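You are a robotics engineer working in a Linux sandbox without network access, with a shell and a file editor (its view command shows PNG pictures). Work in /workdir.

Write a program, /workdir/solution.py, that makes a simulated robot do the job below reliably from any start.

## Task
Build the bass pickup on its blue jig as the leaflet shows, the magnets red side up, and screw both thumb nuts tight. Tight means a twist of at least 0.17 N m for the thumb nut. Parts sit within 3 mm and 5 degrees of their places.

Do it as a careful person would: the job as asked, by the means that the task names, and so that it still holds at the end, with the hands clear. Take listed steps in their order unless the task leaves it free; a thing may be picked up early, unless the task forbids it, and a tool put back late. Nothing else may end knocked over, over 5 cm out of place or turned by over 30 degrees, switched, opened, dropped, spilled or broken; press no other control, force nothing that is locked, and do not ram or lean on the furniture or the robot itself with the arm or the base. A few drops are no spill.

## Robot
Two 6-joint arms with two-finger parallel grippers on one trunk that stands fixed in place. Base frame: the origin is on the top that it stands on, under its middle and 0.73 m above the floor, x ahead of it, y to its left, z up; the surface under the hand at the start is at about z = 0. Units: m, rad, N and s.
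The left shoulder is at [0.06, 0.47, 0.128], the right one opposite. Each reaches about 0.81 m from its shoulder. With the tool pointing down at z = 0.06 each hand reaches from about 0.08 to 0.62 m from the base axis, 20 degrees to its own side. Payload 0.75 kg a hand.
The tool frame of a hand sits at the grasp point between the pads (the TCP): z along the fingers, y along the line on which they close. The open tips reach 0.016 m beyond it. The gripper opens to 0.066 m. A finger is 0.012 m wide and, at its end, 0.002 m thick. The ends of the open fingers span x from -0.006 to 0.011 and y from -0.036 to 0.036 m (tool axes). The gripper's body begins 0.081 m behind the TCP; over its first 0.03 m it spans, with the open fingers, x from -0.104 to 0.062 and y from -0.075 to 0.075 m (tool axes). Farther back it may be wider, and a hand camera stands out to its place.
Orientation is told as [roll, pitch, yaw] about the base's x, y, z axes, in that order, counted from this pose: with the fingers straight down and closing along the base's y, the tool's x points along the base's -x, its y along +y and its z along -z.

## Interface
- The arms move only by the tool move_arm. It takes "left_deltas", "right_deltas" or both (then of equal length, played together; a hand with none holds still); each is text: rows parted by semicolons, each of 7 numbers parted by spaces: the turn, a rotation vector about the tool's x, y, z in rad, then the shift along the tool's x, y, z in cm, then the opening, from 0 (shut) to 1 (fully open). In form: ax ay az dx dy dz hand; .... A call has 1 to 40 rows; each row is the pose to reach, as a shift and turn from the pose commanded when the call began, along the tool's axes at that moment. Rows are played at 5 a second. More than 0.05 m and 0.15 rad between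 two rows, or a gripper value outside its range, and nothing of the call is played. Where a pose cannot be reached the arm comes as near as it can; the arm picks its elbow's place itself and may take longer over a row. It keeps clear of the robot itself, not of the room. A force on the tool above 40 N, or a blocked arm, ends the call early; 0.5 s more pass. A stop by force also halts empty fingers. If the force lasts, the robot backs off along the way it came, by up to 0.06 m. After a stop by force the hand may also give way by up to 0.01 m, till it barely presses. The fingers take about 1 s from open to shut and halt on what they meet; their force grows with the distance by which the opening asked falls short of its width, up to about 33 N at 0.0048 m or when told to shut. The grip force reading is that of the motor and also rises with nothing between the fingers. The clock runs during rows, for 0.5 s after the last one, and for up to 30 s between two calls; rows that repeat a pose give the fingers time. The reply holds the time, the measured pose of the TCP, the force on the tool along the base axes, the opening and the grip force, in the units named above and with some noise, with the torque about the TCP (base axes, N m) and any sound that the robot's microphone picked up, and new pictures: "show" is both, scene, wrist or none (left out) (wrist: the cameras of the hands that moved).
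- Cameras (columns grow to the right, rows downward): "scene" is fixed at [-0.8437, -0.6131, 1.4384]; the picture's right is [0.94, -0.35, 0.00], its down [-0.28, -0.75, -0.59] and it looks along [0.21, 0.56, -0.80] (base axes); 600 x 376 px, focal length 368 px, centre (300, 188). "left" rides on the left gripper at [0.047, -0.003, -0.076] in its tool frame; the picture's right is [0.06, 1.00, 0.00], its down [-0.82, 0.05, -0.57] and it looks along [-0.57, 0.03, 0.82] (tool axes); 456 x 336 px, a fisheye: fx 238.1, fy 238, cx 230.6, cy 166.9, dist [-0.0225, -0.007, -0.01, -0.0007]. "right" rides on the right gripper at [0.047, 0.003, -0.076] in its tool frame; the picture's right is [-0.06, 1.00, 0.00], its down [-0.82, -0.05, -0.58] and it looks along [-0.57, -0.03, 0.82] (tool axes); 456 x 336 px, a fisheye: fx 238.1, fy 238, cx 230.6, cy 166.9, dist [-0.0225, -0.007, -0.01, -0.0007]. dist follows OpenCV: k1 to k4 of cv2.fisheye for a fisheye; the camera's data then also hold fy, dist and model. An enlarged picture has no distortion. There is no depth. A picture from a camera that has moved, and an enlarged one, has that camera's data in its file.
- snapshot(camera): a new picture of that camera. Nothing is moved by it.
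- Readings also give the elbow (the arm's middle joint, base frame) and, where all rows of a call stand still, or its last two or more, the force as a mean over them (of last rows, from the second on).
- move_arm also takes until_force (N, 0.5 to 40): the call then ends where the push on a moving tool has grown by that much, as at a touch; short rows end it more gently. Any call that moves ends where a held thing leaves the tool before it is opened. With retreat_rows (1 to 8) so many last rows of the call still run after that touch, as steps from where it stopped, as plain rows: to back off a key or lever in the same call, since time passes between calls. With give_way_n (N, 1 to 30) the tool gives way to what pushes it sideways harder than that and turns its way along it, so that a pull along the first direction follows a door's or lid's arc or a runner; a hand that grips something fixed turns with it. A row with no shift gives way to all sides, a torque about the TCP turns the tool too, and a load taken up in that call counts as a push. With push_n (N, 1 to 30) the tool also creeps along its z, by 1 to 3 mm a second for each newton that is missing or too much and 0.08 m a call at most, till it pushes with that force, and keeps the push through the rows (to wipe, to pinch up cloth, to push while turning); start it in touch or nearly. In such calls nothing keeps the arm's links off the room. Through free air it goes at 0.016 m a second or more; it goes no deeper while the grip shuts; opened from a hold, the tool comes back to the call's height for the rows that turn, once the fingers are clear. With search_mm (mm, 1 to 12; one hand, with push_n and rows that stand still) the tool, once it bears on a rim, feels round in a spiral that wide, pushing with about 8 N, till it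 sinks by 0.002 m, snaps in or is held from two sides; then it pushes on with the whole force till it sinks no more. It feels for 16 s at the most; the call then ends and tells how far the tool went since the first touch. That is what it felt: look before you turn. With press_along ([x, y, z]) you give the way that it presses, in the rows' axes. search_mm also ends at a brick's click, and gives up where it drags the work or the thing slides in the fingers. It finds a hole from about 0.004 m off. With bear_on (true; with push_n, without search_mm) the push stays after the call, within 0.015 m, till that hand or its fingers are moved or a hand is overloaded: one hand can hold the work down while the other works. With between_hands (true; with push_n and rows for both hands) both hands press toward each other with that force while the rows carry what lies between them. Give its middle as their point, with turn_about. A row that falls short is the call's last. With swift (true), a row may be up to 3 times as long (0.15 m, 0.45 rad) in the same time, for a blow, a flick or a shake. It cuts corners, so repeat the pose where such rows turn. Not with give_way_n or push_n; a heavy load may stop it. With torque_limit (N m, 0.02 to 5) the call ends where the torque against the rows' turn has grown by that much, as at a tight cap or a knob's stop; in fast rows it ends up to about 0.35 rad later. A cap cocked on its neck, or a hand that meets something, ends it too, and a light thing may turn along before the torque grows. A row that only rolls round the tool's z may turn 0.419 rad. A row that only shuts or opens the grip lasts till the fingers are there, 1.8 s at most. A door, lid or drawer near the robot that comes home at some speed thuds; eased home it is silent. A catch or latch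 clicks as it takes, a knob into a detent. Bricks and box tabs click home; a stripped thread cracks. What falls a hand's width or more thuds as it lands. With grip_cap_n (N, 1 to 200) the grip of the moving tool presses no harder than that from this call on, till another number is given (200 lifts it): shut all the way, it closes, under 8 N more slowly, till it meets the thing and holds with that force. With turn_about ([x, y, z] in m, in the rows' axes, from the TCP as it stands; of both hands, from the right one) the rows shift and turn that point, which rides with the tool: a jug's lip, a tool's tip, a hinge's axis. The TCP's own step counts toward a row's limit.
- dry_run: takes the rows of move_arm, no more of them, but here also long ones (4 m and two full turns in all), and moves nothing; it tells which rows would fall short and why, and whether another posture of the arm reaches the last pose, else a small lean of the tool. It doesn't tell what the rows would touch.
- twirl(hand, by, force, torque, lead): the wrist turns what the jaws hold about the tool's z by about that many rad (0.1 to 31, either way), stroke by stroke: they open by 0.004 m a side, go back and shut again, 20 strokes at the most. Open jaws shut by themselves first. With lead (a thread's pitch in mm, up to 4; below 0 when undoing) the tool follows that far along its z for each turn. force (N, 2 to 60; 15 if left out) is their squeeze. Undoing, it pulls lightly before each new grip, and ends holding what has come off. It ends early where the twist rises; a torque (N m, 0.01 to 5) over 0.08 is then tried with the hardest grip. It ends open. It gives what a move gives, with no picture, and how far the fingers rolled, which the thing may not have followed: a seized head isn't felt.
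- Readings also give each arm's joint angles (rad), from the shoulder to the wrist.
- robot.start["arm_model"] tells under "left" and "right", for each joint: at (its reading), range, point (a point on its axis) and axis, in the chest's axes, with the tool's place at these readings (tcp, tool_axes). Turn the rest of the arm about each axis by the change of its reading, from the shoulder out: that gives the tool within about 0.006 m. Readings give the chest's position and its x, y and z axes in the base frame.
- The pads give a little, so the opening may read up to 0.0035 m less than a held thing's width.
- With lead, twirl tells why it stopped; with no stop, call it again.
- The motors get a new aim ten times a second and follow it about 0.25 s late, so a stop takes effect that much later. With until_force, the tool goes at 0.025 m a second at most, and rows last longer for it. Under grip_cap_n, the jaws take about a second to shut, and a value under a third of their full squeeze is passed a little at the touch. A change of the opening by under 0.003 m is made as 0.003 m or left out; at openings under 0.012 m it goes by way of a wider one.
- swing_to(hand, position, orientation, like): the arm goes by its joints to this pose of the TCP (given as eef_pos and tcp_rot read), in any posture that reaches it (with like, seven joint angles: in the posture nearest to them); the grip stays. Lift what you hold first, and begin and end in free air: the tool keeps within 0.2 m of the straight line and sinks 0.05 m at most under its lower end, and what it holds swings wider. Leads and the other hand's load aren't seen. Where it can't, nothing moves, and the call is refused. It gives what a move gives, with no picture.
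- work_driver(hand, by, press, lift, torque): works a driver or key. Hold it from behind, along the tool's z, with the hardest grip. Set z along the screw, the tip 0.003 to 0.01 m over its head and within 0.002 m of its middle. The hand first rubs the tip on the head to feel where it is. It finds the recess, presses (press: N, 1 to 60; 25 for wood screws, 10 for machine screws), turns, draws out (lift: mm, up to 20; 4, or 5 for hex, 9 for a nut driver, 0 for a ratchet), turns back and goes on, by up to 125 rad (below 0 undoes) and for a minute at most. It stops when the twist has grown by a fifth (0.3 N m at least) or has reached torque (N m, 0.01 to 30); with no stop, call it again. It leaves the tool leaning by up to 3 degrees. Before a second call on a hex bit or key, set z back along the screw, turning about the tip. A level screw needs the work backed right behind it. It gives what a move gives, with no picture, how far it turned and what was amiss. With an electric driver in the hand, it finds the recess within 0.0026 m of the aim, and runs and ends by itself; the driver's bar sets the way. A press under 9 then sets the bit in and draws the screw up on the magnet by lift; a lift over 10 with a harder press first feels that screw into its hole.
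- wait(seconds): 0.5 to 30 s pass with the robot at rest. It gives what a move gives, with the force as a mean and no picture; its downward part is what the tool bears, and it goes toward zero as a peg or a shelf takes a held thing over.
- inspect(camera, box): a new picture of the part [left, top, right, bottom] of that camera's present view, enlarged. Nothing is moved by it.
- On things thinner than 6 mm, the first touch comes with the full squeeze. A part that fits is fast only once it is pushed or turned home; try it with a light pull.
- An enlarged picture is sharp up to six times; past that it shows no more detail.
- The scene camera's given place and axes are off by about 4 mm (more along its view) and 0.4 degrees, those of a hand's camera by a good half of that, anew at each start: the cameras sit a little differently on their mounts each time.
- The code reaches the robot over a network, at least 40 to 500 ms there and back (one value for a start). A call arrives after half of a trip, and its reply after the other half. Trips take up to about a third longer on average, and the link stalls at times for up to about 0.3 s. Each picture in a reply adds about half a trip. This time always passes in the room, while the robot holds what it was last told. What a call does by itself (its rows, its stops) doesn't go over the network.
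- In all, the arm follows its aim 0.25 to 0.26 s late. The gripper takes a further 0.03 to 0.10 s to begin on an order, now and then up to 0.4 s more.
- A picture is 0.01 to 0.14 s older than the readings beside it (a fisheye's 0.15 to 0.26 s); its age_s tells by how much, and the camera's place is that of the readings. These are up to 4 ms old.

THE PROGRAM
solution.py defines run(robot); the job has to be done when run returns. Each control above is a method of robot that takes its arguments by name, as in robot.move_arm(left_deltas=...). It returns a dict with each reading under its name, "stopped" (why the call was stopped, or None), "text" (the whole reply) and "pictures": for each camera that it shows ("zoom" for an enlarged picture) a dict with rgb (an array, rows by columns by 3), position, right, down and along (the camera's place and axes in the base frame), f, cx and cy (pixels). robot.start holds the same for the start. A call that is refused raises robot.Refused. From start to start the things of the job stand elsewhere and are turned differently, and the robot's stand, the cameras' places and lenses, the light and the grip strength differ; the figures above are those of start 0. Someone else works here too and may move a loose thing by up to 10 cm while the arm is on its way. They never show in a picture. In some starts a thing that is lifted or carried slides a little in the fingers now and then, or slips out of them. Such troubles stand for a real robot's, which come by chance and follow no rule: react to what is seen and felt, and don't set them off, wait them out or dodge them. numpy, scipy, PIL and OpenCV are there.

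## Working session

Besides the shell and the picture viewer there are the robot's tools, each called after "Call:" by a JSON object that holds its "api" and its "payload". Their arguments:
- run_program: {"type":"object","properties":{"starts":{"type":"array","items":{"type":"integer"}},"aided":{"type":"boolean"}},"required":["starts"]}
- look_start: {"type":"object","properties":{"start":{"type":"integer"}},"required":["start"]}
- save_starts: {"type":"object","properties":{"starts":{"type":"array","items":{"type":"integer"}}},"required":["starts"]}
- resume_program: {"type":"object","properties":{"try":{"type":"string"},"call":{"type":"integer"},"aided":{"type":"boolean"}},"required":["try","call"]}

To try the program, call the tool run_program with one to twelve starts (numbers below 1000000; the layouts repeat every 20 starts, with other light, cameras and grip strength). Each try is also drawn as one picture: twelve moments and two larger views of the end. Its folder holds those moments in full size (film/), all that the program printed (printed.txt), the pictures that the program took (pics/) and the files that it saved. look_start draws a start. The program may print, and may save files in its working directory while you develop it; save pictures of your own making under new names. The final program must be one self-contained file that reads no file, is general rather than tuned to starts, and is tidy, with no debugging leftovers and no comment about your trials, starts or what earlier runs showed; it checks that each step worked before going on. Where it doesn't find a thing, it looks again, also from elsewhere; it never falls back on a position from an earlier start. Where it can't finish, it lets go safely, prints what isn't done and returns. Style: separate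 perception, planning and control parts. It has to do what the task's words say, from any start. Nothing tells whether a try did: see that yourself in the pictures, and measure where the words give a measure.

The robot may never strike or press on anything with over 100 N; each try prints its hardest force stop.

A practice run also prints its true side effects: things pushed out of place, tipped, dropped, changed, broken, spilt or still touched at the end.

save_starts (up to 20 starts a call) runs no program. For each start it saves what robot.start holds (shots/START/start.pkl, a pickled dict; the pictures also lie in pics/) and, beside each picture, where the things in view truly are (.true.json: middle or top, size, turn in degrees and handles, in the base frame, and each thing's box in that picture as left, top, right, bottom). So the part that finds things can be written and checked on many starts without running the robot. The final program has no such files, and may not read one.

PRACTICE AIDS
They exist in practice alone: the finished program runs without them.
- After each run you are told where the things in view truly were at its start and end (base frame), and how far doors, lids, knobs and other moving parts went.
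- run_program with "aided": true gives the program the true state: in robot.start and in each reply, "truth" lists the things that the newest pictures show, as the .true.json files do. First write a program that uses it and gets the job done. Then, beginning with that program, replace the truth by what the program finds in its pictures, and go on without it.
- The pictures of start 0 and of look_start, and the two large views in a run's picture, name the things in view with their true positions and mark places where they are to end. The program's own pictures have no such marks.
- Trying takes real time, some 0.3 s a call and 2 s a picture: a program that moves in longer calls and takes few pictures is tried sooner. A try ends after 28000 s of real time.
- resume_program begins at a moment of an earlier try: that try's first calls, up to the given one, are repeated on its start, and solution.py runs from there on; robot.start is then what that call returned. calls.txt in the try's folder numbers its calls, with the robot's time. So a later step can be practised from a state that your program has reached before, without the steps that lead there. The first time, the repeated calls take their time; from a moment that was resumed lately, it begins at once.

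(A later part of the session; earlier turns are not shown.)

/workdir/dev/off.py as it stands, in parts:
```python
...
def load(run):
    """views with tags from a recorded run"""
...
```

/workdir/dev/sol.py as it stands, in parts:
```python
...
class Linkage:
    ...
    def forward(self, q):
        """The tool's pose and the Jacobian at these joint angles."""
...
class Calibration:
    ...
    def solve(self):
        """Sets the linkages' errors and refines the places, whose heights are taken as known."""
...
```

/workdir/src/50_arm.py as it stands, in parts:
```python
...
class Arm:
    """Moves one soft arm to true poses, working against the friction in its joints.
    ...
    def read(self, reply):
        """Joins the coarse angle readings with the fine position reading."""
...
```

View /workdir/view/a.png

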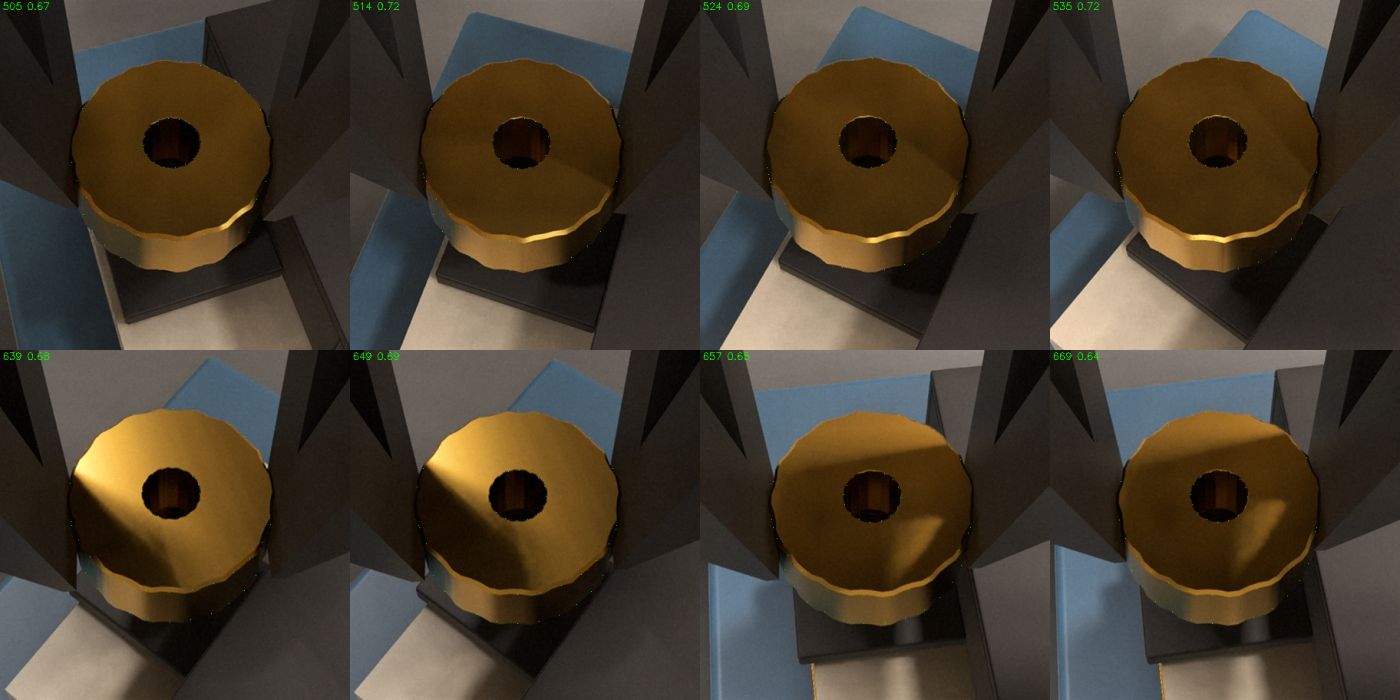

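```bash
cd /workdir/dev; cat > b.py <<'E'
import pickle,numpy as np
L=pickle.load(open('../runs/021_start5/log.pkl','rb'))
n=429;last=None
for name,k,r in L[2:]:
    n+=1
    t=[(t['yaw'],t['tilt'],t['foot_top_z']) for t in r.get('truth') or [] if t['name']=='thumb nut' and t['centre'][1]>0.08]
    if n>495 and t and t!=last: print(n,name,r.get('time'),t); last=t
E
python3 b.py; cat rv.py sm.py; python3 sm.py 016_start7 | cut -c1-420; grep -n "MOVE wound" ../runs/016_start7/dev.txt; free -m; cat /sys/fs/cgroup/memory.max; ls ../runs/021_start5/pics | head -4
```

```text
496 move_arm 976.1 [(44.0, 0, [0.053, 0.079])]
504 move_arm 985.4 [(41.0, 0, [0.053, 0.079])]
505 inspect None [(42.0, 0, [0.053, 0.079])]
513 move_arm 996.0 [(30.0, 0, [0.053, 0.079])]
517 move_arm 999.5 [(31.0, 0, [0.053, 0.079])]
523 move_arm 1010.5 [(14.0, 0, [0.053, 0.079])]
534 move_arm 1026.3 [(6.0, 0, [0.053, 0.079])]
541 move_arm 1039.7 [(7.0, 0, [0.053, 0.079])]
565 move_arm 1073.9 [(8.0, 0, [0.053, 0.079])]
589 move_arm 1121.8 [(9.0, 0, [0.053, 0.079])]
"""Rebuild views of a recorded run: V=views(run) -> {call: View}"""
from off import *
import os
def views(run):
    d=glob.glob('/workdir/runs/'+run+'*')[0]
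    log=pickle.load(open(d+'/log.pkl','rb'));st=log[0][2]
    class R: start=st
    arms={s:Arm(R,s) for s in('left','right')};V={};n=0
    shown={s['n']:s for s in pickle.load(open(d+'/extra.pkl','rb'))[1]}
    for name,kw,r in log[1:]:
        if name=='mark': continue
        if name=='resume': n=kw['n']
        else: n+=1
        if 'left_eef_pos' in r:
            for a in arms.values(): a.read(r)
        if name in('inspect','snapshot') and n in shown:
            a=arms[kw['camera']];pic=list(r['pictures'].values())[0];s=shown[n]
            a.linkage.errors=s['errors']
            v=View(pic,a.linkage,a.q.copy(),a.width);v.side=a.side;v.truth=r.get('truth');v.n=n
            v.others=[Thing(SHAPES[k],m) for k,m in s['others']];v.found=[(SHAPES[k],m) for k,m in s['found']];V[n]=v
    return V
"""sm.py RUN [from_call [to_call]]: one line per move"""
import sys,glob,re
d=glob.glob('/workdir/runs/'+sys.argv[1]+'*')[0];lo=int(sys.argv[2]) if len(sys.argv)>2 else 0;hi=int(sys.argv[3]) if len(sys.argv)>3 else 1e9
out=''
for l in open(d+'/dev.txt'):
    m=re.match(r'\[(\d+) (\d+)s\]\s+(.*)',l)
    if not m: out+='\n'+l.rstrip()[:150];continue
    n,t,s=int(m[1]),m[2],m[3];w=s.replace('[',' ').replace(']',' ').replace('(',' ').replace(')',' ').split()
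    if not lo<=n<=hi: continue
    nums=[x for x in w if re.match(r'-?\d',x)]
    if w[0]=='MOVE': out+='\n%d %ss %s#%s %s%s c%s L%.0f/%.0f:'%(n,t,w[w.index(nums[0])-1],nums[0],'L' if 'left' in w else 'R',' SPOT' if 'SPOT' in w else '',nums[4],float(nums[5]),float(nums[6]))
    elif w[0]=='sight': out+=' see%s(%s %s %s)'%(nums[0],*nums[2:5])
    elif w[0]=='settle': out+=' s%s%s'%(w[1],'' if w[2]=='True' else '!(%s %s %s)'%tuple(nums[1:4]))
    elif w[0]=='gripped': out+=' G%s'%nums[0][:-1]
    elif w[0]=='held': out+=' h%s'%nums[0][1:]+('(%s %s %s %s)'%(nums[2],nums[4],nums[5],nums[6]) if max(abs(float(x)) for x in nums[2:5])>1.5 or max(abs(float(x)) for x in nums[5:7])>40 else '')
    elif w[0]=='stack': out+=' k%s'%nums[0][1:]+('(%s %s %s)'%tuple(nums[2:5]) if max(abs(float(x)) for x in nums[2:5])>2 else '')
    elif w[0]=='in':
        x=' in%.1f/%.1f'%(float(nums[0]),float(nums[1]))
        if not out.endswith(x): out+=x
    elif w[0]=='felt': out+=' FELT(%s %s %s)'%tuple(nums[:3])
    elif w[0]=='seated': out+=' =%s(%s %s %s)'%(nums[0],*nums[2:5])
    elif w[0]=='STOP': out+='' if 'sank' in s else ' STOP<'+s[5:70]+'>'
    elif w[0] in('landmark','spot','calibrated','===') or (w[0]=='stock' and n<100 and lo==0 and '-v' not in sys.argv): pass
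    else: out+=' {'+s[:150]+'}'
print(out)

92 176s baseplate#0 L c0.28 L9/9: see0.86(-0.6 -0.2 -1.7) s2 s1 G49.1 h.83(-2.2 -0.2 -2.5 -10.5) k.92 h.82 k.97 s1 in25.6/3.3 FELT(1.2 -2.8 -13.1) in12.6/3.3 h.77 k.83 in12.4/3.3 in11.5/3.3 FELT(-1.1 1.3 -9.8) in1.9/3.3 k.88 =0.79(0.0 -0.0 0.7)
115 241s frame#0 L c0.01 L0/0: see0.96(-0.3 0.5 -0.6) s0 s3 G48.8 h.82 k.94 h.84 k.94 s3 in20.7/0.0 in-0.7/0.0 k.89 =0.95(0.7 -0.1 -0.5)
137 279s magnet#0 L c0.33 L0/0: see0.92(0.3 0.6 -0.6) s0 s1 G6.6 h.87 k.76 h.81 k.64 s6!(-0.6 -0.7 -0.5) in4.7/5.6 k.73 =0.85(-0.2 -0.4 1.0)
160 320s magnet#0 L c0.33 L0/0: see0.87(-0.9 -0.3 0.8) s2 s0 G6.6 h.70 k.75 h.66 k.72 s2 in10.5/7.0 FELT(-1.9 2.4 -3.2) in7.5/7.0 k.75 =0.74(0.2 -0.3 0.8)
180 367s coil#0 R c0.82 L18/18: see0.56(-0.3 0.9 0.4) s0 s5!(0.6 0.1 -0.8) G20.7 h.75(0.1 -3.7 -5.9 -58.8) k.84 h.96 k.76 s4 in3.5/0.0 FELT(-0.6 -2.1 -0.7) STOP<row 2 (right hand): the force on the tool changed by as much as w> in-0.7/0.0 k.87 =0.97(0.1 -0.0 -0.1)
206 427s coil#0 R SPOT c1.14 L0/0: see0.97(-0.3 0.2 -0.2) s0 s1 G20.7 h.94 s1 {set down [227.2 56.0 33.1] [227.5 55.8 29.9]}
221 456s coil#1 L c1.57 L0/0: see0.89(-0.8 -0.0 -4.5) s2 s1 G20.7 h.91 k.99 h.87 k.99 s6!(3.6 -0.7 5.9) in0.2/3.6 k.28 =0.25(-0.5 -0.0 5.3) k.50 =0.58(0.2 -0.5 0.0)
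248 503s piece#0 L c0.13 L0/0: see0.81(-0.4 0.2 -0.8) s2 s5!(-1.3 1.5 -0.7) G8.2 h.90 k.53 h.92 k.50 s5 in16.8/5.0 in11.8/5.0 FELT(-8.1 -0.8 0.0) STOP<row 3 (left hand): the force on the tool changed by as much as wa> in12.1/5.0 h.43(2.5 0.7 -1.4 -222.6) k.28 h.45 k.17 s3 in19.0/6.3 in4.2/6.3 k.22 =0.29(0.1 -0.1 2.1) k.41(-0.0 -2.2 -2.4) =0.35(0.3 -0.0 8.2) k.34 =0.24(-0.0 -0.1 0.3) k.20 =0.40(0.1 0.4 19.7)
104:[180 367s] MOVE wound coil 0 [449.7 -67.0 22.9] (right seat cost 0.82 lean 18.00 18.00 open 36.00 drop 0.00 [329.0 85.8 70.8])
122:[206 427s] MOVE wound coil 0 [350.5 -229.3 22.9] (right SPOT cost 1.14 lean 0.00 0.00 open 36.00 drop 0.00 [227.5 59.4 43.2])
130:[221 456s] MOVE wound coil 1 [227.1 55.6 26.1] (left seat cost 1.57 lean 0.00 0.00 open 36.00 drop 3.35 [305.8 82.5 77.7])
               total        used        free      shared  buff/cache   available
Mem:            3984         375        3587          13         245        3608
Swap:              0           0           0
482_zoom.json
482_zoom.png
484_zoom.json
484_zoom.pngcat: /sys/fs/cgroup/memory.max: No such file or directory
```

```bash
cd /workdir/dev; sed -n 130,150p ../runs/016_start7/dev.txt | cut -c1-200; cat tr.py; ls ../runs/016_start7; python3 sm.py 016_start5 | cut -c1-330;  python3 sm.py 016_start8 | cut -c1-400
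```

```text
[221 456s] MOVE wound coil 1 [227.1 55.6 26.1] (left seat cost 1.57 lean 0.00 0.00 open 36.00 drop 3.35 [305.8 82.5 77.7])
[225 466s]   sight wound coil 0.89 166 [-0.8 -0.0 -4.5 -0.8 7.5 -2.2]
[228 471s]    settle 2 True [-0.0 1.1 0.5 4.4 -5.3 5.0]
[230 475s]    settle 1 True [-0.4 0.2 0.1 4.0 -2.2 -2.3]
[231 476s]   gripped 20.70 32.80 [-0.2 0.1 0.1 3.2 -5.8 -2.6]
[234 480s]   held wound coil 0.91 140 [-0.2 -0.1 -0.0 7.7 -0.7 -1.0]
[234 480s]   stack spacer frame 0.99 39 [-0.3 -0.5 -0.9 -0.3 -0.1 3.0]
[236 482s]   held wound coil 0.87 140 [-0.1 -0.0 0.3 1.5 10.6 -0.2]
[236 482s]   stack spacer frame 0.99 36 [0.0 -0.0 -0.0 -0.3 -0.1 0.5]
[242 492s]    settle 6 False [3.6 -0.7 5.9 -17.6 -4.1 -1.9]
[243 494s]   in 0.24 3.56 [-0.0 -3.3 0.1 1.7 13.0 -2.5]
[243 494s]   in 0.24 3.56 [-0.0 -3.3 0.1 1.7 13.0 -2.5]
[246 498s]   stack spacer frame 0.28 48 [0.6 -0.4 0.3 0.1 0.2 -2.5]
[246 498s]   seated wound coil 0.25 151 [-0.5 -0.0 5.3 0.8 19.8 3.4]
[248 503s]   stack spacer frame 0.50 47 [-0.0 -1.4 1.3 1.2 0.8 -8.3]
[248 503s]   seated wound coil 0.58 176 [0.2 -0.5 0.0 30.6 -6.0 9.7]
[248 503s] === STATE 6
[248 503s] MOVE pole piece 0 [386.6 175.6 24.5] (left seat cost 0.13 lean 0.00 0.00 open 23.50 drop 5.50 [329.9 111.2 75.3])
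[251 509s]   sight pole piece 0.81 87 [-0.4 0.2 -0.8 -6.2 -0.7 -0.0]
[254 514s]    settle 2 True [-0.4 0.7 0.0 11.7 3.2 -1.8]
[260 523s]    settle 5 False [-1.3 1.5 -0.7 -4.0 1.0 -7.4]
"""tr.py RUN lo hi: joint/tool trace"""
from rv import *
d=glob.glob('/workdir/runs/'+sys.argv[1]+'*')[0];log=pickle.load(open(d+'/log.pkl','rb'));st=log[0][2]
class R: start=st
arms={s:Arm(R,s) for s in('left','right')};n=0
rs=[tuple(map(int,a.split('-'))) for a in sys.argv[2:]]
for name,kw,r in log[1:]:
    if name=='mark': continue
    n=kw['n'] if name=='resume' else n+1
    if 'left_eef_pos' not in r: continue
    side=kw.get('hand') or ('left' if 'left_deltas' in kw else 'right');a=arms[side];q0,t0=a.q,a.linkage.forward(a.q)[0]
    for b in arms.values(): b.read(r)
    if any(lo<=n<=hi for lo,hi in rs):
        t=a.linkage.forward(a.q)[0];last=np.array(kw.get(side+'_deltas','0 0 0 0 0 0 0').split(';')[-1].split(),float)
        print(n,name[:5],side[0],{k:v for k,v in kw.items() if k in('push_n','search_mm','by')},'cmd',t0[:3,:3]@last[3:6]*10,'moved',(t[:3,3]-t0[:3,3])*1e3,'dq',((a.q-q0)*1e3).round(),'w %.1f'%(a.width*1e3),'F',r[side+'_ft_force'],(r['stopped'] or '')[28:50])
dev.txt
o
pics
printed.txt
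solution.py
states.pkl

92 183s baseplate#0 L c0.06 L0/0: see0.87(0.0 -0.5 -1.1) s0 s4 G49.4 h.89 k.98 h.89 k.99 s1 in22.8/3.2 in2.7/3.2 k.97 =0.90(-0.1 -0.4 -0.6)
112 236s frame#0 L c0.01 L0/0: see0.96(-1.1 0.3 -0.2) s0 s0 G49.0 h.91 k.97 h.92 k.99 s1 in18.6/0.2 in-0.1/0.2 k.85 =0.96(1.7 0.4 -0.2)
129 266s magnet#0 L c0.32 L0/0: see0.87(1.5 -0.0 -0.4) s0 s2 G6.9 h.88 k.64 h.88 k.69 s0 in5.6/5.4 k.68 =0.89(0.4 -0.4 1.6) k.74 =0.37(-0.2 -0.3 1.8) k.67 =0.84(0.4 -0.4 1.3)
151 310s magnet#0 L c0.32 L0/0: see0.91(-0.1 -0.0 1.5) s1 s1 G6.9 h.88 k.72(-0.8 0.7 -2.1) h.95 k.69 s3 in5.4/3.4 in3.4/3.4 k.70 =0.76(-0.0 -0.2 1.1)
172 346s coil#0 R c0.21 L9/9: see0.93(0.0 0.6 0.2) s0 s1 G20.9 h.87 k.97 h.89 k.92 s0 in0.5/0.0 k.91 =0.92(-0.3 0.2 -0.5)
189 377s coil#0 R c1.78 L0/0: see0.97(-0.9 -0.4 0.7) s0 s2 G20.9 h.90 k.99 h.93 k.99 s6!(-0.3 -1.0 -2.0) in5.9/3.4 FELT(1.1 -0.2 -1.0) STOP<row 3 (right hand): the force on the tool changed by as much as w> in2.9/3.4 k.92 =0.95(-0.3 0.1 0.0)
215 438s piece#0 L c0.14 L0/0: see0.67(-1.0 -0.0 -0.7) s0 s0 G8.2 h.72 k.89 h.89(0.6 -1.1 6.8 -41.3) k.89 s5 in15.8/5.8 in5.7/5.8 k.96 =0.86(-0.2 0.0 0.7)
237 477s piece#0 R c0.40 L9/9: see0.81(-1.0 0.2 -1.0) s0 s4 G8.1 h.84 k.96 h.82 k.70 s5 in20.6/5.2 FELT(0.0 -0.4 -15.1) in4.6/5.2 k.90 =0.99(-0.1 -0.5 0.2)
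264 527s piece#0 R c0.35 L9/9: see0.70(0.9 0.4 0.5) s1 s3 G8.2 h.91 k.90 h.92 k.88 s6!(-0.2 0.8 0.8) in16.2/6.3 in5.8/6.3 k.85 =0.96(-0.4 -0.2 -0.1)
291 576s piece#0 R c0.36 L9/9: see0.69(-0.4 -0.1 -1.1) s2 s5!(-0.1 -0.2 -0.7) G8.2 h.90 k.93 h.90 k.86 s3 in16.1/5.2 in4.4/5.2 k.87 =0.97(0.1 -0.6 0.4)
317 623s piece#0 R c0.35 L9/9: see0.81(0.1 -0.3 -0.2) s0 s1 G8.2 h.69(-5.3 -1.4 -3.9 -205.0) k.88 h.61 k.88 s1 in20.4/6.9 FELT(0.8 -0.7 -6.4) in6.7/6.9 k.88 =0.66(-0.0 -0.2 22.1) k.96 =0.85(-0.0 -0.4 0.3)
341 684s piece#0 R c0.21 L0/0: see0.85(-0.1 0.1 -1.0) s0 s0 G7.8 h.90 k.94 h.89 k.92 s3 in17.5/5.5 in5.7/5.5 k.95 =0.91(-0.2 -0.2 0.7)
359 714s piece#0 R c0.14 L0/0: see0.82(-0.7 0.4 0.5) s1 s3 G8.2 h.90 k.93 h.87 k.97 s5 in23.1/5.9 FELT(0.5 -0.1 -16.4) in5.9/5.9 k.78 =0.98(-0.4 0.3 0.3)
384 761s piece#0 R c0.13 L0/0: see0.81(-0.5 -0.0 0.5) s0 s5!(0.1 -0.1 -1.1) G8.2 h.88 k.63 h.93 k.81 s1 in16.9/4.6 in5.0/4.6 k.64(-0.4 0.2 3.7) =0.53(-0.2 0.1 -1.6)
405 796s cover#0 L c0.02 L0/0: see0.89(0.8 -0.2 -0.8) s0 s5!(-0.7 0.4 -0.8) G50.2 h.84 k.99 h.85 k.99 s2 in11.7/0.0 in0.8/0.0 k.90 =0.85(-0.6 -0.3 0.2) {real 1394 s, cpu 65 s}

92 183s baseplate#0 L c0.06 L0/0: see0.82(-2.0 -0.7 -1.8) s4!(0.3 -1.2 1.6) s5!(-0.1 0.3 -1.2) G49.2 h.89 k.98 h.88 k.99 s6 in26.9/1.9 FELT(0.3 0.4 -12.4) in13.6/1.9 h.80 k.89 in13.5/1.9 in12.4/1.9 FELT(-1.1 1.3 -10.3) in1.9/1.9 k.89 =0.93(-0.0 0.1 -0.6)
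125 261s frame#0 L c0.01 L0/0: see0.97(0.0 -1.2 0.4) s0 s5!(1.5 0.2 1.3) G49.0 h.93(-0.0 -1.7 -2.1 0.9) k.96 h.95 k.96 s5 in20.2/0.0 in11.1/0.0 FELT(-0.8 1.3 -11.6) in-0.4/0.0 k.83 =0.98(0.9 -0.1 -0.1)
152 313s magnet#0 L c0.33 L0/0: see0.90(0.6 -0.3 -1.2) s0 s0 G6.9 h.88 k.71 h.89 k.68 s4 in5.4/4.7 k.70 =0.80(0.2 0.1 1.6) k.81 =0.98(0.1 -0.1 0.5)
174 354s magnet#0 L c0.33 L0/0: see0.88(-0.3 1.6 1.1) s0 s5 G6.9 h.78 k.75 h.86 k.70 s2 in5.3/3.6 in2.9/3.6 k.72 =0.70(-0.2 0.2 1.5)
197 394s coil#0 R c0.93 L17/18: see0.89(-0.1 -0.8 -0.9) s1 s4 G20.7 h.90 k.96 h.91 k.95 s2 in3.0/0.0 FELT(-0.5 -0.5 -3.8) in-0.5/0.0 k.93 =0.95(0.4 -0.1 -0.3)
221 442s coil#0 R c1.55 L0/0: see0.95(-0.4 -0.4 -0.0) s1 s0 G20.7 h.91 k.99 h.95 k.99 s6!(0.2 0.7 -1.5) in0.7/2.4 k.99 =0.93(0.7 -0.4 0.0)
244 485s piece#0 R c0.46 L9/9: see0.81(-0.1 -0.1 -0.6) s0 s5 G8.0 h.94 k.76 h.90 k.72 s3 in18.6/5.5 in3.0/5.5 k.92 =0.94(-0.1 0.5 -0.1)
269 530s piece#0 R c1.43 L9/9: see0.25(1.0 0.1 -0.7) {stock pole piece ((0.51 277 -153 8) (0.51 265 -191 9) (0.47 222 -151 10))}
281 558s piece#1 R c1.31 L9/9: see0.30(0.8 0.0 -1.2) s1 s1 G0.0 {FAILURE the pole piece did not go in} {real 888 s, cpu 58 s}
```

```bash
cd /workdir/dev; grep -n "settle 6" ../runs/016_start5/dev.txt ../runs/016_start8/dev.txt | cut -c1-120; python3 tr.py 016_start5 197-212 | tr -d ',' | cut -c1-170; echo; python3 tr.py 016_start8 228-241 | tr -d ',' | cut -c1-170; cat > b.py <<'E'
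import pickle,numpy as np,glob
np.set_printoptions(precision=1,suppress=True,linewidth=200)
S=[]
for r in ('016_start5','016_start8','021_start5','015_start5','015_start7','015_start8'):
    s=pickle.load(open('../runs/%s/extra.pkl'%r,'rb'))[0]; S+=s; print(r,len(s))
need=np.array([s[0] for s in S])*1e3; mv=np.array([s[2] for s in S])*1e3
for j in range(6):
    n,m=need[:,j],mv[:,j]; z=n==0
    print('J',j+1,'idle: n',z.sum(),'moved>1.3: %.2f'%np.mean(np.abs(m[z])>1.3),'rms %.1f'%np.sqrt(np.mean(m[z]**2)),'| pulled n',(~z).sum(),'stuck %.2f'%np.mean(np.abs(m[~z])<0.7),'err rms %.1f'%np.sqrt(np.mean((m-n)[~z]**2)),'mean over %.1f'%np.mean(((m-n)*np.sign(n))[~z]), 'pos %.1f neg %.1f'%(np.mean((m-n)[n>0]),np.mean((m-n)[n<0])))
E
python3 b.py
```

```text
../runs/016_start5/dev.txt:119:[209 414s]    settle 6 False [-0.3 -1.0 -2.0 -5.3 -14.6 -0.7]
../runs/016_start5/dev.txt:170:[286 569s]    settle 6 False [-0.2 0.8 0.8 0.7 -1.8 -1.0]
../runs/016_start8/dev.txt:40:[117 242s]    settle 6 True [0.0 -0.2 -0.3 -4.7 3.3 -0.5]
../runs/016_start8/dev.txt:133:[240 479s]    settle 6 False [0.2 0.7 -1.5 5.7 -4.9 1.2]
197 move_ r {} cmd [-0.01 -0.   -0.01] moved [-0.4 -0.2  0.1] dq [-0.  1. -1.  1.  4.  0.] w 20.9 F [-1.8 0.0 -0.1] 
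198 move_ r {} cmd [ 0.2  -0.27 20.65] moved [-0.5  0.6 18. ] dq [  0. -19. -31.   4.  55.  -0.] w 20.9 F [1.1 0.2 -0.5] 
199 move_ r {} cmd [-61.68 150.35  49.85] moved [-60.13 147.18  54.1 ] dq [ 297.  161. -467.   11.  306. 2031.] w 20.9 F [-2.4 -3.9 -1.4] 
200 move_ r {} cmd [-97.08  98.09 -21.26] moved [-98.58 102.33 -25.58] dq [ 256.  153. -198.   -0.   26. 1751.] w 20.9 F [-0.6 -0.9 0.0] 
202 move_ r {} cmd [ 2.18 -0.66 -8.05] moved [  4.6  -1.9 -11.3] dq [ -5.  -7.  51. -11. -50.   2.] w 20.9 F [-0.5 -0.2 -0.1] 
204 move_ r {} cmd [-0.25  0.33  1.38] moved [0.19 0.67 0.91] dq [-0. -1. -1.  1. -2. -3.] w 20.9 F [2.6 5.2 -0.2] 
205 move_ r {} cmd [-0.54 -0.41  0.16] moved [-2.49 -0.68  0.38] dq [ 0. -0. -0.  9.  9.  0.] w 20.9 F [0.2 0.2 -0.8] 
206 move_ r {} cmd [1.1  0.75 1.38] moved [ 2.8   0.59 -1.28] dq [ -0.  -2.   7. -11. -16.   0.] w 20.9 F [2.8 7.0 0.8] 
207 move_ r {} cmd [-0.33  0.73  2.46] moved [-1.62 -0.62  3.1 ] dq [-0. -3. -4.  6. 12. -0.] w 20.9 F [-0.6 -2.7 -1.9] 
208 move_ r {} cmd [-0.08 -0.08 -0.78] moved [0.11 0.12 0.4 ] dq [ 0. -1. -0. -1. -0.  0.] w 20.9 F [-1.0 -0.3 -1.0] 
209 move_ r {} cmd [-0.    0.82 -0.77] moved [0.63 1.55 0.69] dq [ 0. -1. -1.  0. -7.  0.] w 20.9 F [0.8 2.4 0.2] 
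210 move_ r {} cmd [-0.31 -0.4  -5.99] moved [ 0.19  0.69 -2.3 ] dq [-0.  2.  4.  1. -8. -0.] w 20.9 F [0.5 0.8 -0.3] 
211 move_ r {'push_n': 6 'search_mm': 3.0} cmd [0. 0. 0.] moved [ 1.49  0.97 -3.11] dq [ -3.  10.  -9.   4.  -1. -15.] w 20.9 F [-4.2 -0.5 8.8] 
212 move_ r {} cmd [ -0.76  -1.53 -14.96] moved [-0.08 -0.27  0.  ] dq [ 0. -3.  6. -1. -4. -2.] w 20.9 F [-0.2 -2.8 -0.3] ): the force on the to

228 move_ r {} cmd [0. 0. 0.] moved [0. 0. 0.] dq [0. 0. 0. 0. 0. 0.] w 20.7 F [0.9 1.7 -0.5] 
229 move_ r {} cmd [ 0.11 -0.04 19.66] moved [-1.6  -0.69 17.29] dq [  0. -22. -25.   4.  56.  -2.] w 20.7 F [0.1 0.4 -0.8] 
230 move_ r {} cmd [-56.17 132.85  51.81] moved [-54.1  128.69  54.91] dq [ 251.  169. -478.    4.  308. 2133.] w 20.7 F [-3.2 -4.4 -0.5] 
231 move_ r {} cmd [-70.98  76.35 -21.61] moved [-71.52  81.9  -22.9 ] dq [ 184.  161. -215.    5.   33. 1591.] w 20.7 F [1.6 5.0 0.6] 
233 move_ r {} cmd [ 0.93 -0.23 -6.64] moved [ 2.9 -2.2 -8.3] dq [-3. 12.  5. -9. -4. -1.] w 20.7 F [0.2 1.5 0.3] 
235 move_ r {} cmd [-2.    1.81 -0.52] moved [-0.19  1.22  0.1 ] dq [ 0.  0. -0.  2. -5. -1.] w 20.7 F [1.0 2.1 0.5] 
236 move_ r {} cmd [-0.88  0.44  0.05] moved [-1.71  0.48 -0.3 ] dq [ 0.  1. -0.  8.  2. -8.] w 20.7 F [-0.5 -1.3 -1.2] 
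237 move_ r {} cmd [ 0.45 -0.02 -0.15] moved [-0.01  0.5  -0.29] dq [ 1.  0.  1. -1. -3. -0.] w 20.7 F [1.1 2.5 0.4] 
238 move_ r {} cmd [ 0.41 -0.34 -0.27] moved [ 0.7  -0.89 -1.41] dq [-0. -1.  6. -4. -4.  7.] w 20.7 F [0.4 1.5 -0.6] 
239 move_ r {} cmd [0.37 0.3  2.51] moved [0.51 0.7  3.5 ] dq [  0.  -0. -11.  -2.   7.   1.] w 20.7 F [1.3 2.0 0.2] 
240 move_ r {} cmd [-0.57 -0.48 -1.53] moved [-0.61 -1.03 -0.21] dq [ 0.  0. -0.  0.  6. -0.] w 20.7 F [-2.1 -3.6 -1.6] 
241 move_ r {} cmd [-0.62 -1.02 -7.1 ] moved [-0.38 -0.27 -7.  ] dq [  0.   5.  14.  -0. -14.   0.] w 20.7 F [1.5 3.7 0.5] 
016_start5 83
016_start8 60
021_start5 55
015_start5 44
015_start7 6
015_start8 0
J 1 idle: n 218 moved>1.3: 0.03 rms 1.2 | pulled n 30 stuck 0.17 err rms 5.7 mean over -3.3 pos 1.7 neg 4.6
J 2 idle: n 158 moved>1.3: 0.09 rms 2.4 | pulled n 90 stuck 0.17 err rms 5.7 mean over -0.8 pos -1.9 neg -0.0
J 3 idle: n 162 moved>1.3: 0.23 rms 3.2 | pulled n 86 stuck 0.15 err rms 6.2 mean over -2.1 pos -3.2 neg 0.5
J 4 idle: n 107 moved>1.3: 0.32 rms 2.4 | pulled n 141 stuck 0.13 err rms 4.2 mean over 0.1 pos 1.3 neg 1.3
J 5 idle: n 59 moved>1.3: 0.81 rms 4.8 | pulled n 189 stuck 0.07 err rms 4.8 mean over 0.6 pos 0.0 neg -1.2
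J 6 idle: n 82 moved>1.3: 0.09 rms 1.1 | pulled n 166 stuck 0.13 err rms 3.5 mean over -0.4 pos -0.7 neg 0.2
```

```bash
cd /workdir/dev; cat > b.py <<'E'
from rv import *
np.set_printoptions(precision=0,suppress=True,linewidth=200)
for run in ('016_start5','016_start8','021_start5'):
    d=glob.glob('/workdir/runs/'+run+'*')[0];log=pickle.load(open(d+'/log.pkl','rb'));st=log[0][2]
    class R: start=st
    arms={s:Arm(R,s) for s in('left','right')};n=0
    for name,kw,r in log[1:]:
        n=kw['n'] if name=='resume' else n+1
        if 'left_eef_pos' not in r: continue
        side=kw.get('hand') or ('left' if 'left_deltas' in kw else 'right');a=arms[side];q0=a.q;t0,J=a.linkage.forward(a.q)
        for b in arms.values(): b.read(r)
        if name!='move_arm' or len(kw)>1: continue
        rows=np.array([x.split() for x in kw[side+'_deltas'].split(';')],float)
        if len(rows)==7 and np.allclose(rows[4],rows[5]):
            dq=[np.linalg.solve(J,np.r_[t0[:3,:3]@x[3:6]/100,t0[:3,:3]@x[:3]])*1e3 for x in rows]
            print(run[-1],n,'cmd row5',dq[5],'last',dq[6],'moved',(a.q-q0)*1e3,'dz %.1f'%((a.linkage.forward(a.q)[0]-t0)[2,3]*1e3))
E
python3 b.py
```

```text
5 12 cmd row5 [ 236.   66. -387. -295.  536.  345.] last [ 227.   55. -380. -290.  536.  336.] moved [ 192.  126. -411. -230.  547.  178.] dz 87.0
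5 30 cmd row5 [-338.  367. -128.  226.  -55. -344.] last [-328.  360. -130.  221.  -51. -337.] moved [-248.  439. -287.  179.   80. -255.] dz -81.1
5 38 cmd row5 [ 187.   93. -431. -269.  574.  277.] last [ 179.   82. -425. -264.  574.  269.] moved [ 155.  172. -506. -230.  603.  118.] dz 89.3
5 58 cmd row5 [ -27.   11.  -13.    1.    2. -546.] last [ -19.    0.   -7.   -1.    0. -541.] moved [ -27.   11.  -15.    0.    5. -548.] dz 0.5
5 68 cmd row5 [ 381. -201.  119.   10.   82.  376.] last [ 382. -189.  111.    8.   79.  379.] moved [ 456. -119.   46.    4.   70.  457.] dz 14.0
5 78 cmd row5 [-264.   16.   -6.  -47. -126. -271.] last [-257.   10.  -10.  -44. -120. -265.] moved [-257.   99. -152.   -5.  -77. -249.] dz -4.1
5 83 cmd row5 [250.  11. -62. -67. 292. 248.] last [243.   4. -62. -61. 293. 243.] moved [ 251.   74. -173.  -14.  330.  237.] dz 9.7
5 108 cmd row5 [-0. 24.  1.  0. -0. -0.] last [-0. 13.  0.  0.  0. -0.] moved [ 0. 11.  1. -2. -3.  0.] dz -5.8
5 125 cmd row5 [ 0. 27.  2.  0. -1. -0.] last [ 0. 16.  1.  0. -0. -0.] moved [ -0.  17.   2.   3. -11.   1.] dz -9.1
5 144 cmd row5 [-1. 26.  1. -0.  1.  0.] last [-1. 15.  0. -0.  1.  0.] moved [-0.  9.  2.  1. -2.  0.] dz -4.9
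5 168 cmd row5 [ 0. 25.  2. -0.  0. -1.] last [ 0. 14.  1. -0.  1. -1.] moved [ 0. 11. -1.  3.  5. -0.] dz -5.6
5 186 cmd row5 [ 0. 22.  3. -0. -2. -1.] last [ 0. 12.  1. -0. -1. -1.] moved [ 0.  8.  0. -3.  3.  0.] dz -4.9
5 210 cmd row5 [ 0. 21.  2.  0. -1.  0.] last [ 0. 11.  0.  0. -0.  0.] moved [-0.  2.  4.  1. -8. -0.] dz -2.3
5 233 cmd row5 [ 0. 23.  3.  0. -2.  0.] last [ 0. 13.  2.  0. -1.  0.] moved [-0. 16. -1.  4.  4. -1.] dz -7.8
5 260 cmd row5 [ 0. 22.  3. -0. -2.  1.] last [-0. 12.  0. -0. -1.  1.] moved [ 0.  5.  0. -1. -1. -4.] dz -3.3
5 287 cmd row5 [-0. 21.  3. -0. -2. -0.] last [ 0. 11.  1. -0. -1.  0.] moved [-0. 12.  1.  4. -1. -1.] dz -7.1
5 313 cmd row5 [ 0. 23.  2. -1. -2.  1.] last [ 0. 12.  1. -1. -1.  1.] moved [-0. 14. -0.  1.  4. -0.] dz -7.9
5 314 cmd row5 [ -0.  16.  44.   2. -37.   7.] last [ -0.   6.  34.   2. -34.   3.] moved [ -0.   7.  27.   0. -32.   5.] dz -11.7
5 334 cmd row5 [ 0. 23.  2.  0.  0.  1.] last [ 0. 12.  1.  0.  0.  1.] moved [ 0.  7.  0. -1. -1. -1.] dz -3.7
5 355 cmd row5 [-0. 23.  3.  1. -1. -0.] last [-0. 13.  1.  1. -0. -0.] moved [ 0. 14. -4.  1.  6.  0.] dz -6.6
5 356 cmd row5 [  0.  11.  53.   1. -43.   0.] last [  0.   2.  41.   1. -39.   0.] moved [ -0.   6.  29.  -0. -36.  -2.] dz -11.8
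5 380 cmd row5 [ 0. 21.  4. -1. -1.  0.] last [ 0. 10.  2. -1. -0.  0.] moved [-0.  3. -5. -2.  7. -0.] dz -0.3
5 401 cmd row5 [-0. 23.  2. -0. -0. -2.] last [-0. 12.  1. -0.  0. -2.] moved [-0. 17. -7.  2.  1. -0.] dz -6.9
5 402 cmd row5 [ -0.  17.  44.   3. -49.  -1.] last [ -0.   8.  34.   3. -45.  -1.] moved [ -0.   7.  27.   1. -38.   0.] dz -12.0
5 425 cmd row5 [-0. 26.  2.  0.  0. -1.] last [-0. 15.  0.  0.  1. -1.] moved [ 0. 16. -1. -0.  3.  1.] dz -7.7
5 426 cmd row5 [  0.  20.  37.   0. -40.   1.] last [  0.  10.  28.   0. -36.   1.] moved [ -0.  10.  19.   1. -30.   1.] dz -10.9
8 2 cmd row5 [  -0. -375.  588.   -3. -241.    9.] last [  -0. -363.  576.   -1. -235.    6.] moved [  -4. -326.  472.    0. -166.    7.] dz -15.8
8 12 cmd row5 [ 238.   66. -385. -299.  533.  354.] last [ 229.   55. -379. -294.  533.  345.] moved [ 193.  132. -417. -234.  549.  187.] dz 86.9
8 38 cmd row5 [ 186.   94. -429. -273.  586.  280.] last [ 177.   83. -423. -268.  586.  272.] moved [ 154.  164. -496. -221.  610.  121.] dz 87.6
8 58 cmd row5 [ -31.    9.   -9.   -0.    1. -570.] last [ -24.   -2.   -3.   -1.    2. -565.] moved [ -31.    9.  -13.   -0.    4. -569.] dz 0.3
8 68 cmd row5 [ 390. -199.  124.    4.   76.  410.] last [ 392. -187.  115.    3.   75.  413.] moved [ 468. -121.   57.   -2.   63.  493.] dz 11.4
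8 78 cmd row5 [-265.    7.    5.  -48. -131. -273.] last [-258.    2.    1.  -45. -124. -267.] moved [-263.   96. -150.   -0.  -68. -256.] dz -3.9
8 83 cmd row5 [254.  15. -70. -69. 300. 253.] last [247.   8. -70. -64. 301. 248.] moved [ 248.   90. -201.  -13.  351.  240.] dz 10.4
8 118 cmd row5 [-1. 24.  2.  1. -0. -0.] last [-1. 13.  1.  1.  0. -1.] moved [ 1.  5. -0.  1. -2.  0.] dz -2.6
8 121 cmd row5 [ -0.  22.  35.   1. -41.   0.] last [ -0.  12.  25.   1. -38.   0.] moved [  0.  -5.  13.   1. -18.  -0.] dz -1.2
8 147 cmd row5 [ 0. 26.  1.  1.  1.  0.] last [ 0. 15.  0.  1.  1.  0.] moved [ 0. 14.  0.  2. -6. -1.] dz -7.0
8 169 cmd row5 [ 0. 26.  1. -1. -2.  0.] last [ 0. 15. -0. -1. -1.  0.] moved [-0. 10. -1.  2. -1.  0.] dz -4.8
8 193 cmd row5 [-1. 24.  2. -0. -1. -0.] last [-1. 13.  1. -0. -0. -0.] moved [-0.  9.  1.  0. -1. -0.] dz -4.9
8 200 cmd row5 [ 262.   96.  159.   65. -301.  534.] last [ 254.   90.  145.   72. -297.  530.] moved [ 261.  160.   93.   38. -335.  549.] dz -68.0
8 217 cmd row5 [ 0. 21. -1.  0. -2. -1.] last [ 0. 10. -2.  0. -2. -1.] moved [ 0.  4. -1.  1.  5. -1.] dz -2.4
8 241 cmd row5 [ 0. 23.  2.  0.  2. -0.] last [ 0. 12.  0.  0.  3. -0.] moved [  0.   5.  14.  -0. -14.   0.] dz -7.0
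8 265 cmd row5 [-0. 21.  4. -0. -2. -1.] last [-0. 11.  2. -0. -1. -1.] moved [-0.  8.  0. -1.  6.  0.] dz -5.1
8 266 cmd row5 [ -0.  -8.  66.   0. -49.   7.] last [ -0.  -7.  58.   0. -46.   3.] moved [ -0.   0.  51.   0. -52.   0.] dz -15.6
5 443 cmd row5 [-0. 26.  2. -0. -1. -0.] last [-0. 15.  1. -0. -0. -0.] moved [ 0. 15.  0. -0. -1.  1.] dz -6.8
5 444 cmd row5 [  0.  22.  32.  -0. -38.   1.] last [  0.  12.  23.  -0. -35.   1.] moved [  0.  -4.  18.   1. -26.  -0.] dz -3.4
5 557 cmd row5 [ 0. 26.  6.  1. -1.  0.] last [-0. 15.  4.  1. -1.  0.] moved [-0.  6.  1. -3. -3.  0.] dz -3.4
5 558 cmd row5 [ -0.   7.  39.  -1. -42.  -0.] last [ -0.  -3.  30.  -2. -39.  -0.] moved [  0.  -7.  36.  -1. -36.   0.] dz -7.1
```

```bash
cd /workdir/dev
ls -t | head -30; cat off.py; grep -l "Planner" *.py; python3 -c "
import json;d=json.load(open('/workdir/shots/0/pics/000_scene.true.json'));print(type(d));print(str(d)[:900])"; ls ../shots/0 ../shots/0/pics
```

```text
b.py
sol.py
nut2.py
e1.py
nut1.py
harness.py
sm.py
ed.py
tr.py
rv.py
ov.py
known6.pkl
known2.pkl
known1.pkl
known0.pkl
a.py
surv.py
cal6.pkl
cal2.pkl
cal1.pkl
cal0.pkl
e9.py
e8.py
shapes.py
e7.py
common.py
cal.py
dims.py
off.py
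fing.py
import sys,pickle,glob; sys.path.insert(0,'/workdir/dev')
from sol import *
np.set_printoptions(linewidth=200,suppress=True,precision=2)
def truth_of(things,name): return [t for t in things if t['name']==name]
def top_pose(t): return shift(t['centre'][0], t['centre'][1], t['foot_top_z'][1]) @ rot_z(t['yaw'] * DEG)
def load(run):
    """views with tags from a recorded run"""
    log=pickle.load(open(f'/workdir/runs/{run}/log.pkl','rb'));st=log[0][2]
    class R: start=st
    arms={s:Arm(R,s) for s in('left','right')};V=[];tag=None;n=0;mk={}
    for name,kw,r in log[1:]:
        if name=='mark': tag=kw['tag'];mk=kw;continue
        n+=1
        if 'left_eef_pos' in r:
            for a in arms.values(): a.read(r)
        if name in('inspect','snapshot') and kw['camera']!='scene':
            a=arms[kw['camera']];pic=list(r['pictures'].values())[0]
            v=View(pic,a.linkage,a.q.copy(),a.width);v.tag=tag;v.side=a.side;v.truth=r.get('truth');v.n=n;v.mark=mk;V.append(v)
    return st,arms,V
def overlay(v,items,k=1.0,fingers=True,label=''):
    im=np.ascontiguousarray(cv2.resize(v.rgb,None,fx=k,fy=k,interpolation=cv2.INTER_CUBIC))
    for c,(sh,m) in zip(itertools.cycle([(0,255,0),(255,0,255),(0,255,255),(255,255,0)]),items):
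        e=v.edges_of(sh,m)
        for p in (v.pixels(carry(m,e[:,:3]))+0.5)*k:
            x,y=int(p[0]),int(p[1]); im[y:y+1+(k>1.4),x:x+1+(k>1.4)]=c
    im=np.ascontiguousarray(im[::-1,::-1]); cv2.putText(im,str(label),(3,12),0,0.42,(0,255,0),1); return im
def sheet(ims,cols,out='/workdir/view/a.png',k=1):
    h=max(i.shape[0] for i in ims);w=max(i.shape[1] for i in ims);rows=-(-len(ims)//cols);M=np.zeros((rows*h,min(cols,len(ims))*w,3),np.uint8)
    for n,i in enumerate(ims): M[n//cols*h:n//cols*h+i.shape[0],n%cols*w:n%cols*w+i.shape[1]]=i
    if k!=1: M=cv2.resize(M,None,fx=k,fy=k,interpolation=cv2.INTER_AREA)
    cv2.imwrite(out,M[...,::-1])
def ortho(v,z,x0,x1,y0,y1,res=0.25*MM):
    X,Y=np.meshgrid(np.arange(x1,x0,-res),np.arange(y1,y0,-res),indexing='ij')
    px=v.pixels(np.dstack([X,Y,np.full_like(X,z)]));im=sample(v.rgb,px);im[~v.lens.holds(px)]=0;return im
sol.py
<class 'dict'>
{'time_s': 0.0, 'things': [{'name': 'baseplate', 'centre': [0.23, 0.24, 0.021], 'size': [0.14, 0.05, 0.002], 'yaw': -90.0, 'tilt': 0, 'foot_top_z': [0.02, 0.023], 'box': [435, 154, 451, 176]}, {'name': 'spacer frame', 'centre': [0.315, 0.24, 0.024], 'size': [0.14, 0.05, 0.008], 'yaw': -90.0, 'tilt': 0, 'foot_top_z': [0.02, 0.028], 'box': [441, 148, 466, 171]}, {'name': 'bar magnet', 'centre': [0.388, 0.275, 0.023], 'size': [0.034, 0.008, 0.008], 'yaw': -90.0, 'tilt': 0, 'foot_top_z': [0.019, 0.027]}, {'name': 'bar magnet', 'centre': [0.388, 0.205, 0.023], 'size': [0.034, 0.008, 0.008], 'yaw': -90.0, 'tilt': 0, 'foot_top_z': [0.019, 0.027]}, {'name': 'wound coil', 'centre': [0.166, -0.162, 0.015], 'size': [0.088, 0.022, 0.018], 'yaw': -98.0, 'tilt': 39, 'foot_top_z': [-0.003, 0.034], 'box': [470, 225, 485, 245]}, {'name': 'wound coil', 'centre': [0.429, -0.203, 0.021], 'size': [0.088, 0.0
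../shots/0:
pics
start.pkl

../shots/0/pics:
000_left.json
000_left.png
000_left.true.json
000_right.json
000_right.png
000_right.true.json
000_scene.json
000_scene.png
000_scene.true.json
```

```bash
cd /workdir/dev; cat > lay.py <<'E'
import json,glob,pickle
def truth(s):
    T={}
    for c in ('scene','left','right'):
        for t in json.load(open(f'/workdir/shots/{s}/pics/000_{c}.true.json'))['things']: T[(t['name'],tuple(t.get('centre',t.get('top',[0]))))]=t
    return list(T.values())
if __name__=='__main__':
    for s in range(20):
        T=truth(s);cnt={}
        for t in T: cnt[t['name']]=cnt.get(t['name'],0)+1
        odd=[(t['name'][-4:],t['centre'],t['yaw'],t['tilt'],t['foot_top_z']) for t in T if t['name'] in('wound coil','pole piece','thumb nut','pickup cover') and (t['tilt']>3 or t['foot_top_z'][0]<0.009 or t['foot_top_z'][0]>0.014)]
        print(s,[cnt.get(k,0) for k in('wound coil','pole piece','thumb nut','pickup cover')],str(odd).replace('0.','.').replace(', ',' '))
    print(sorted({t['name'] for s in range(20) for t in truth(s)}))
E
python3 lay.py
```

```text
0 [2, 8, 1, 1] [('coil' [.166 -.162 .015] -98.0 39 [-.003 .034]) (' nut' [.132 -.059 .013] -101.0 0 [.0 .026])]
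1 [2, 8, 1, 1] [('coil' [.172 -.109 .017] 161.0 6 [.004 .031]) ('coil' [.274 -.17 .025] -9.0 0 [.016 .034]) ('iece' [.16 -.163 .013] -49.0 0 [.0 .025]) ('iece' [.157 -.238 .005] 88.0 90 [-.002 .011]) (' nut' [.136 -.02 .013] -67.0 0 [.0 .026])]
2 [2, 7, 2, 1] [('coil' [.154 -.126 .011] 98.0 90 [.0 .022]) ('coil' [.274 -.17 .025] -9.0 0 [.016 .034])]
3 [2, 8, 1, 1] [('coil' [.162 -.222 .016] -174.0 10 [-.001 .032]) ('coil' [.287 -.23 .022] 89.0 30 [.009 .035]) ('iece' [.14 -.271 .013] 122.0 0 [.0 .025]) (' nut' [.143 .106 .013] 7.0 0 [.0 .026])]
4 [2, 8, 1, 1] [('coil' [.169 -.118 .017] -31.0 13 [-.002 .036]) ('coil' [.304 -.091 .022] 25.0 33 [.009 .036])]
5 [2, 8, 1, 1] [('coil' [.267 -.168 .025] -132.0 0 [.016 .034]) ('iece' [.162 -.099 .013] 172.0 0 [.0 .025])]
6 [2, 8, 1, 1] [('coil' [.181 -.132 .018] -171.0 5 [.005 .031]) ('coil' [.266 -.126 .024] -94.0 4 [.012 .036]) (' nut' [.156 .104 .01] 94.0 71 [-.007 .028])]
7 [2, 8, 1, 1] []
8 [2, 8, 1, 1] [('coil' [.178 -.117 .018] -65.0 9 [.005 .032])]
9 [2, 8, 1, 1] [('coil' [.184 -.155 .02] -4.0 12 [.002 .038]) ('coil' [.274 -.17 .025] -9.0 0 [.016 .034])]
10 [2, 7, 2, 1] [('coil' [.436 -.081 .021] -113.0 26 [.008 .034])]
11 [2, 8, 1, 1] [('iece' [.143 -.207 .013] 152.0 0 [.0 .025]) (' nut' [.151 .036 .013] 142.0 0 [.0 .026])]
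12 [2, 8, 1, 1] [('coil' [.218 -.12 .025] -9.0 0 [.016 .034]) ('coil' [.274 -.12 .025] -9.0 0 [.016 .034]) (' nut' [.153 -.014 .013] 12.0 0 [.0 .026])]
13 [2, 8, 1, 1] [('coil' [.15 .164 .011] 10.0 90 [.0 .022]) ('coil' [.274 -.17 .025] -9.0 0 [.016 .034])]
14 [2, 8, 1, 1] [(' nut' [.138 .177 .013] -63.0 0 [.0 .026])]
15 [2, 8, 1, 1] [('coil' [.274 -.17 .025] -9.0 0 [.016 .034]) (' nut' [.133 .048 .013] -59.0 0 [.0 .026])]
16 [2, 8, 1, 1] [('coil' [.288 -.181 .024] -77.0 19 [.008 .04]) ('coil' [.141 -.136 .009] -99.0 180 [.0 .018]) (' nut' [.156 .126 .013] -61.0 0 [.0 .026])]
17 [2, 8, 1, 1] [('coil' [.253 -.179 .021] -9.0 22 [.008 .033]) (' nut' [.122 .09 .013] 17.0 0 [.0 .026])]
18 [2, 7, 2, 1] [('coil' [.184 -.139 .019] -6.0 7 [.006 .031]) ('coil' [.274 -.17 .025] -9.0 0 [.016 .034]) ('iece' [.149 -.227 .013] -95.0 0 [.0 .025])]
19 [2, 7, 2, 1] [('coil' [.395 -.1 .026] 158.0 0 [.017 .035]) (' nut' [.145 .138 .013] -119.0 0 [.0 .026])]
['bar magnet', 'baseplate', 'pickup cover', 'pole piece', 'spacer frame', 'thumb nut', 'wound coil']
```

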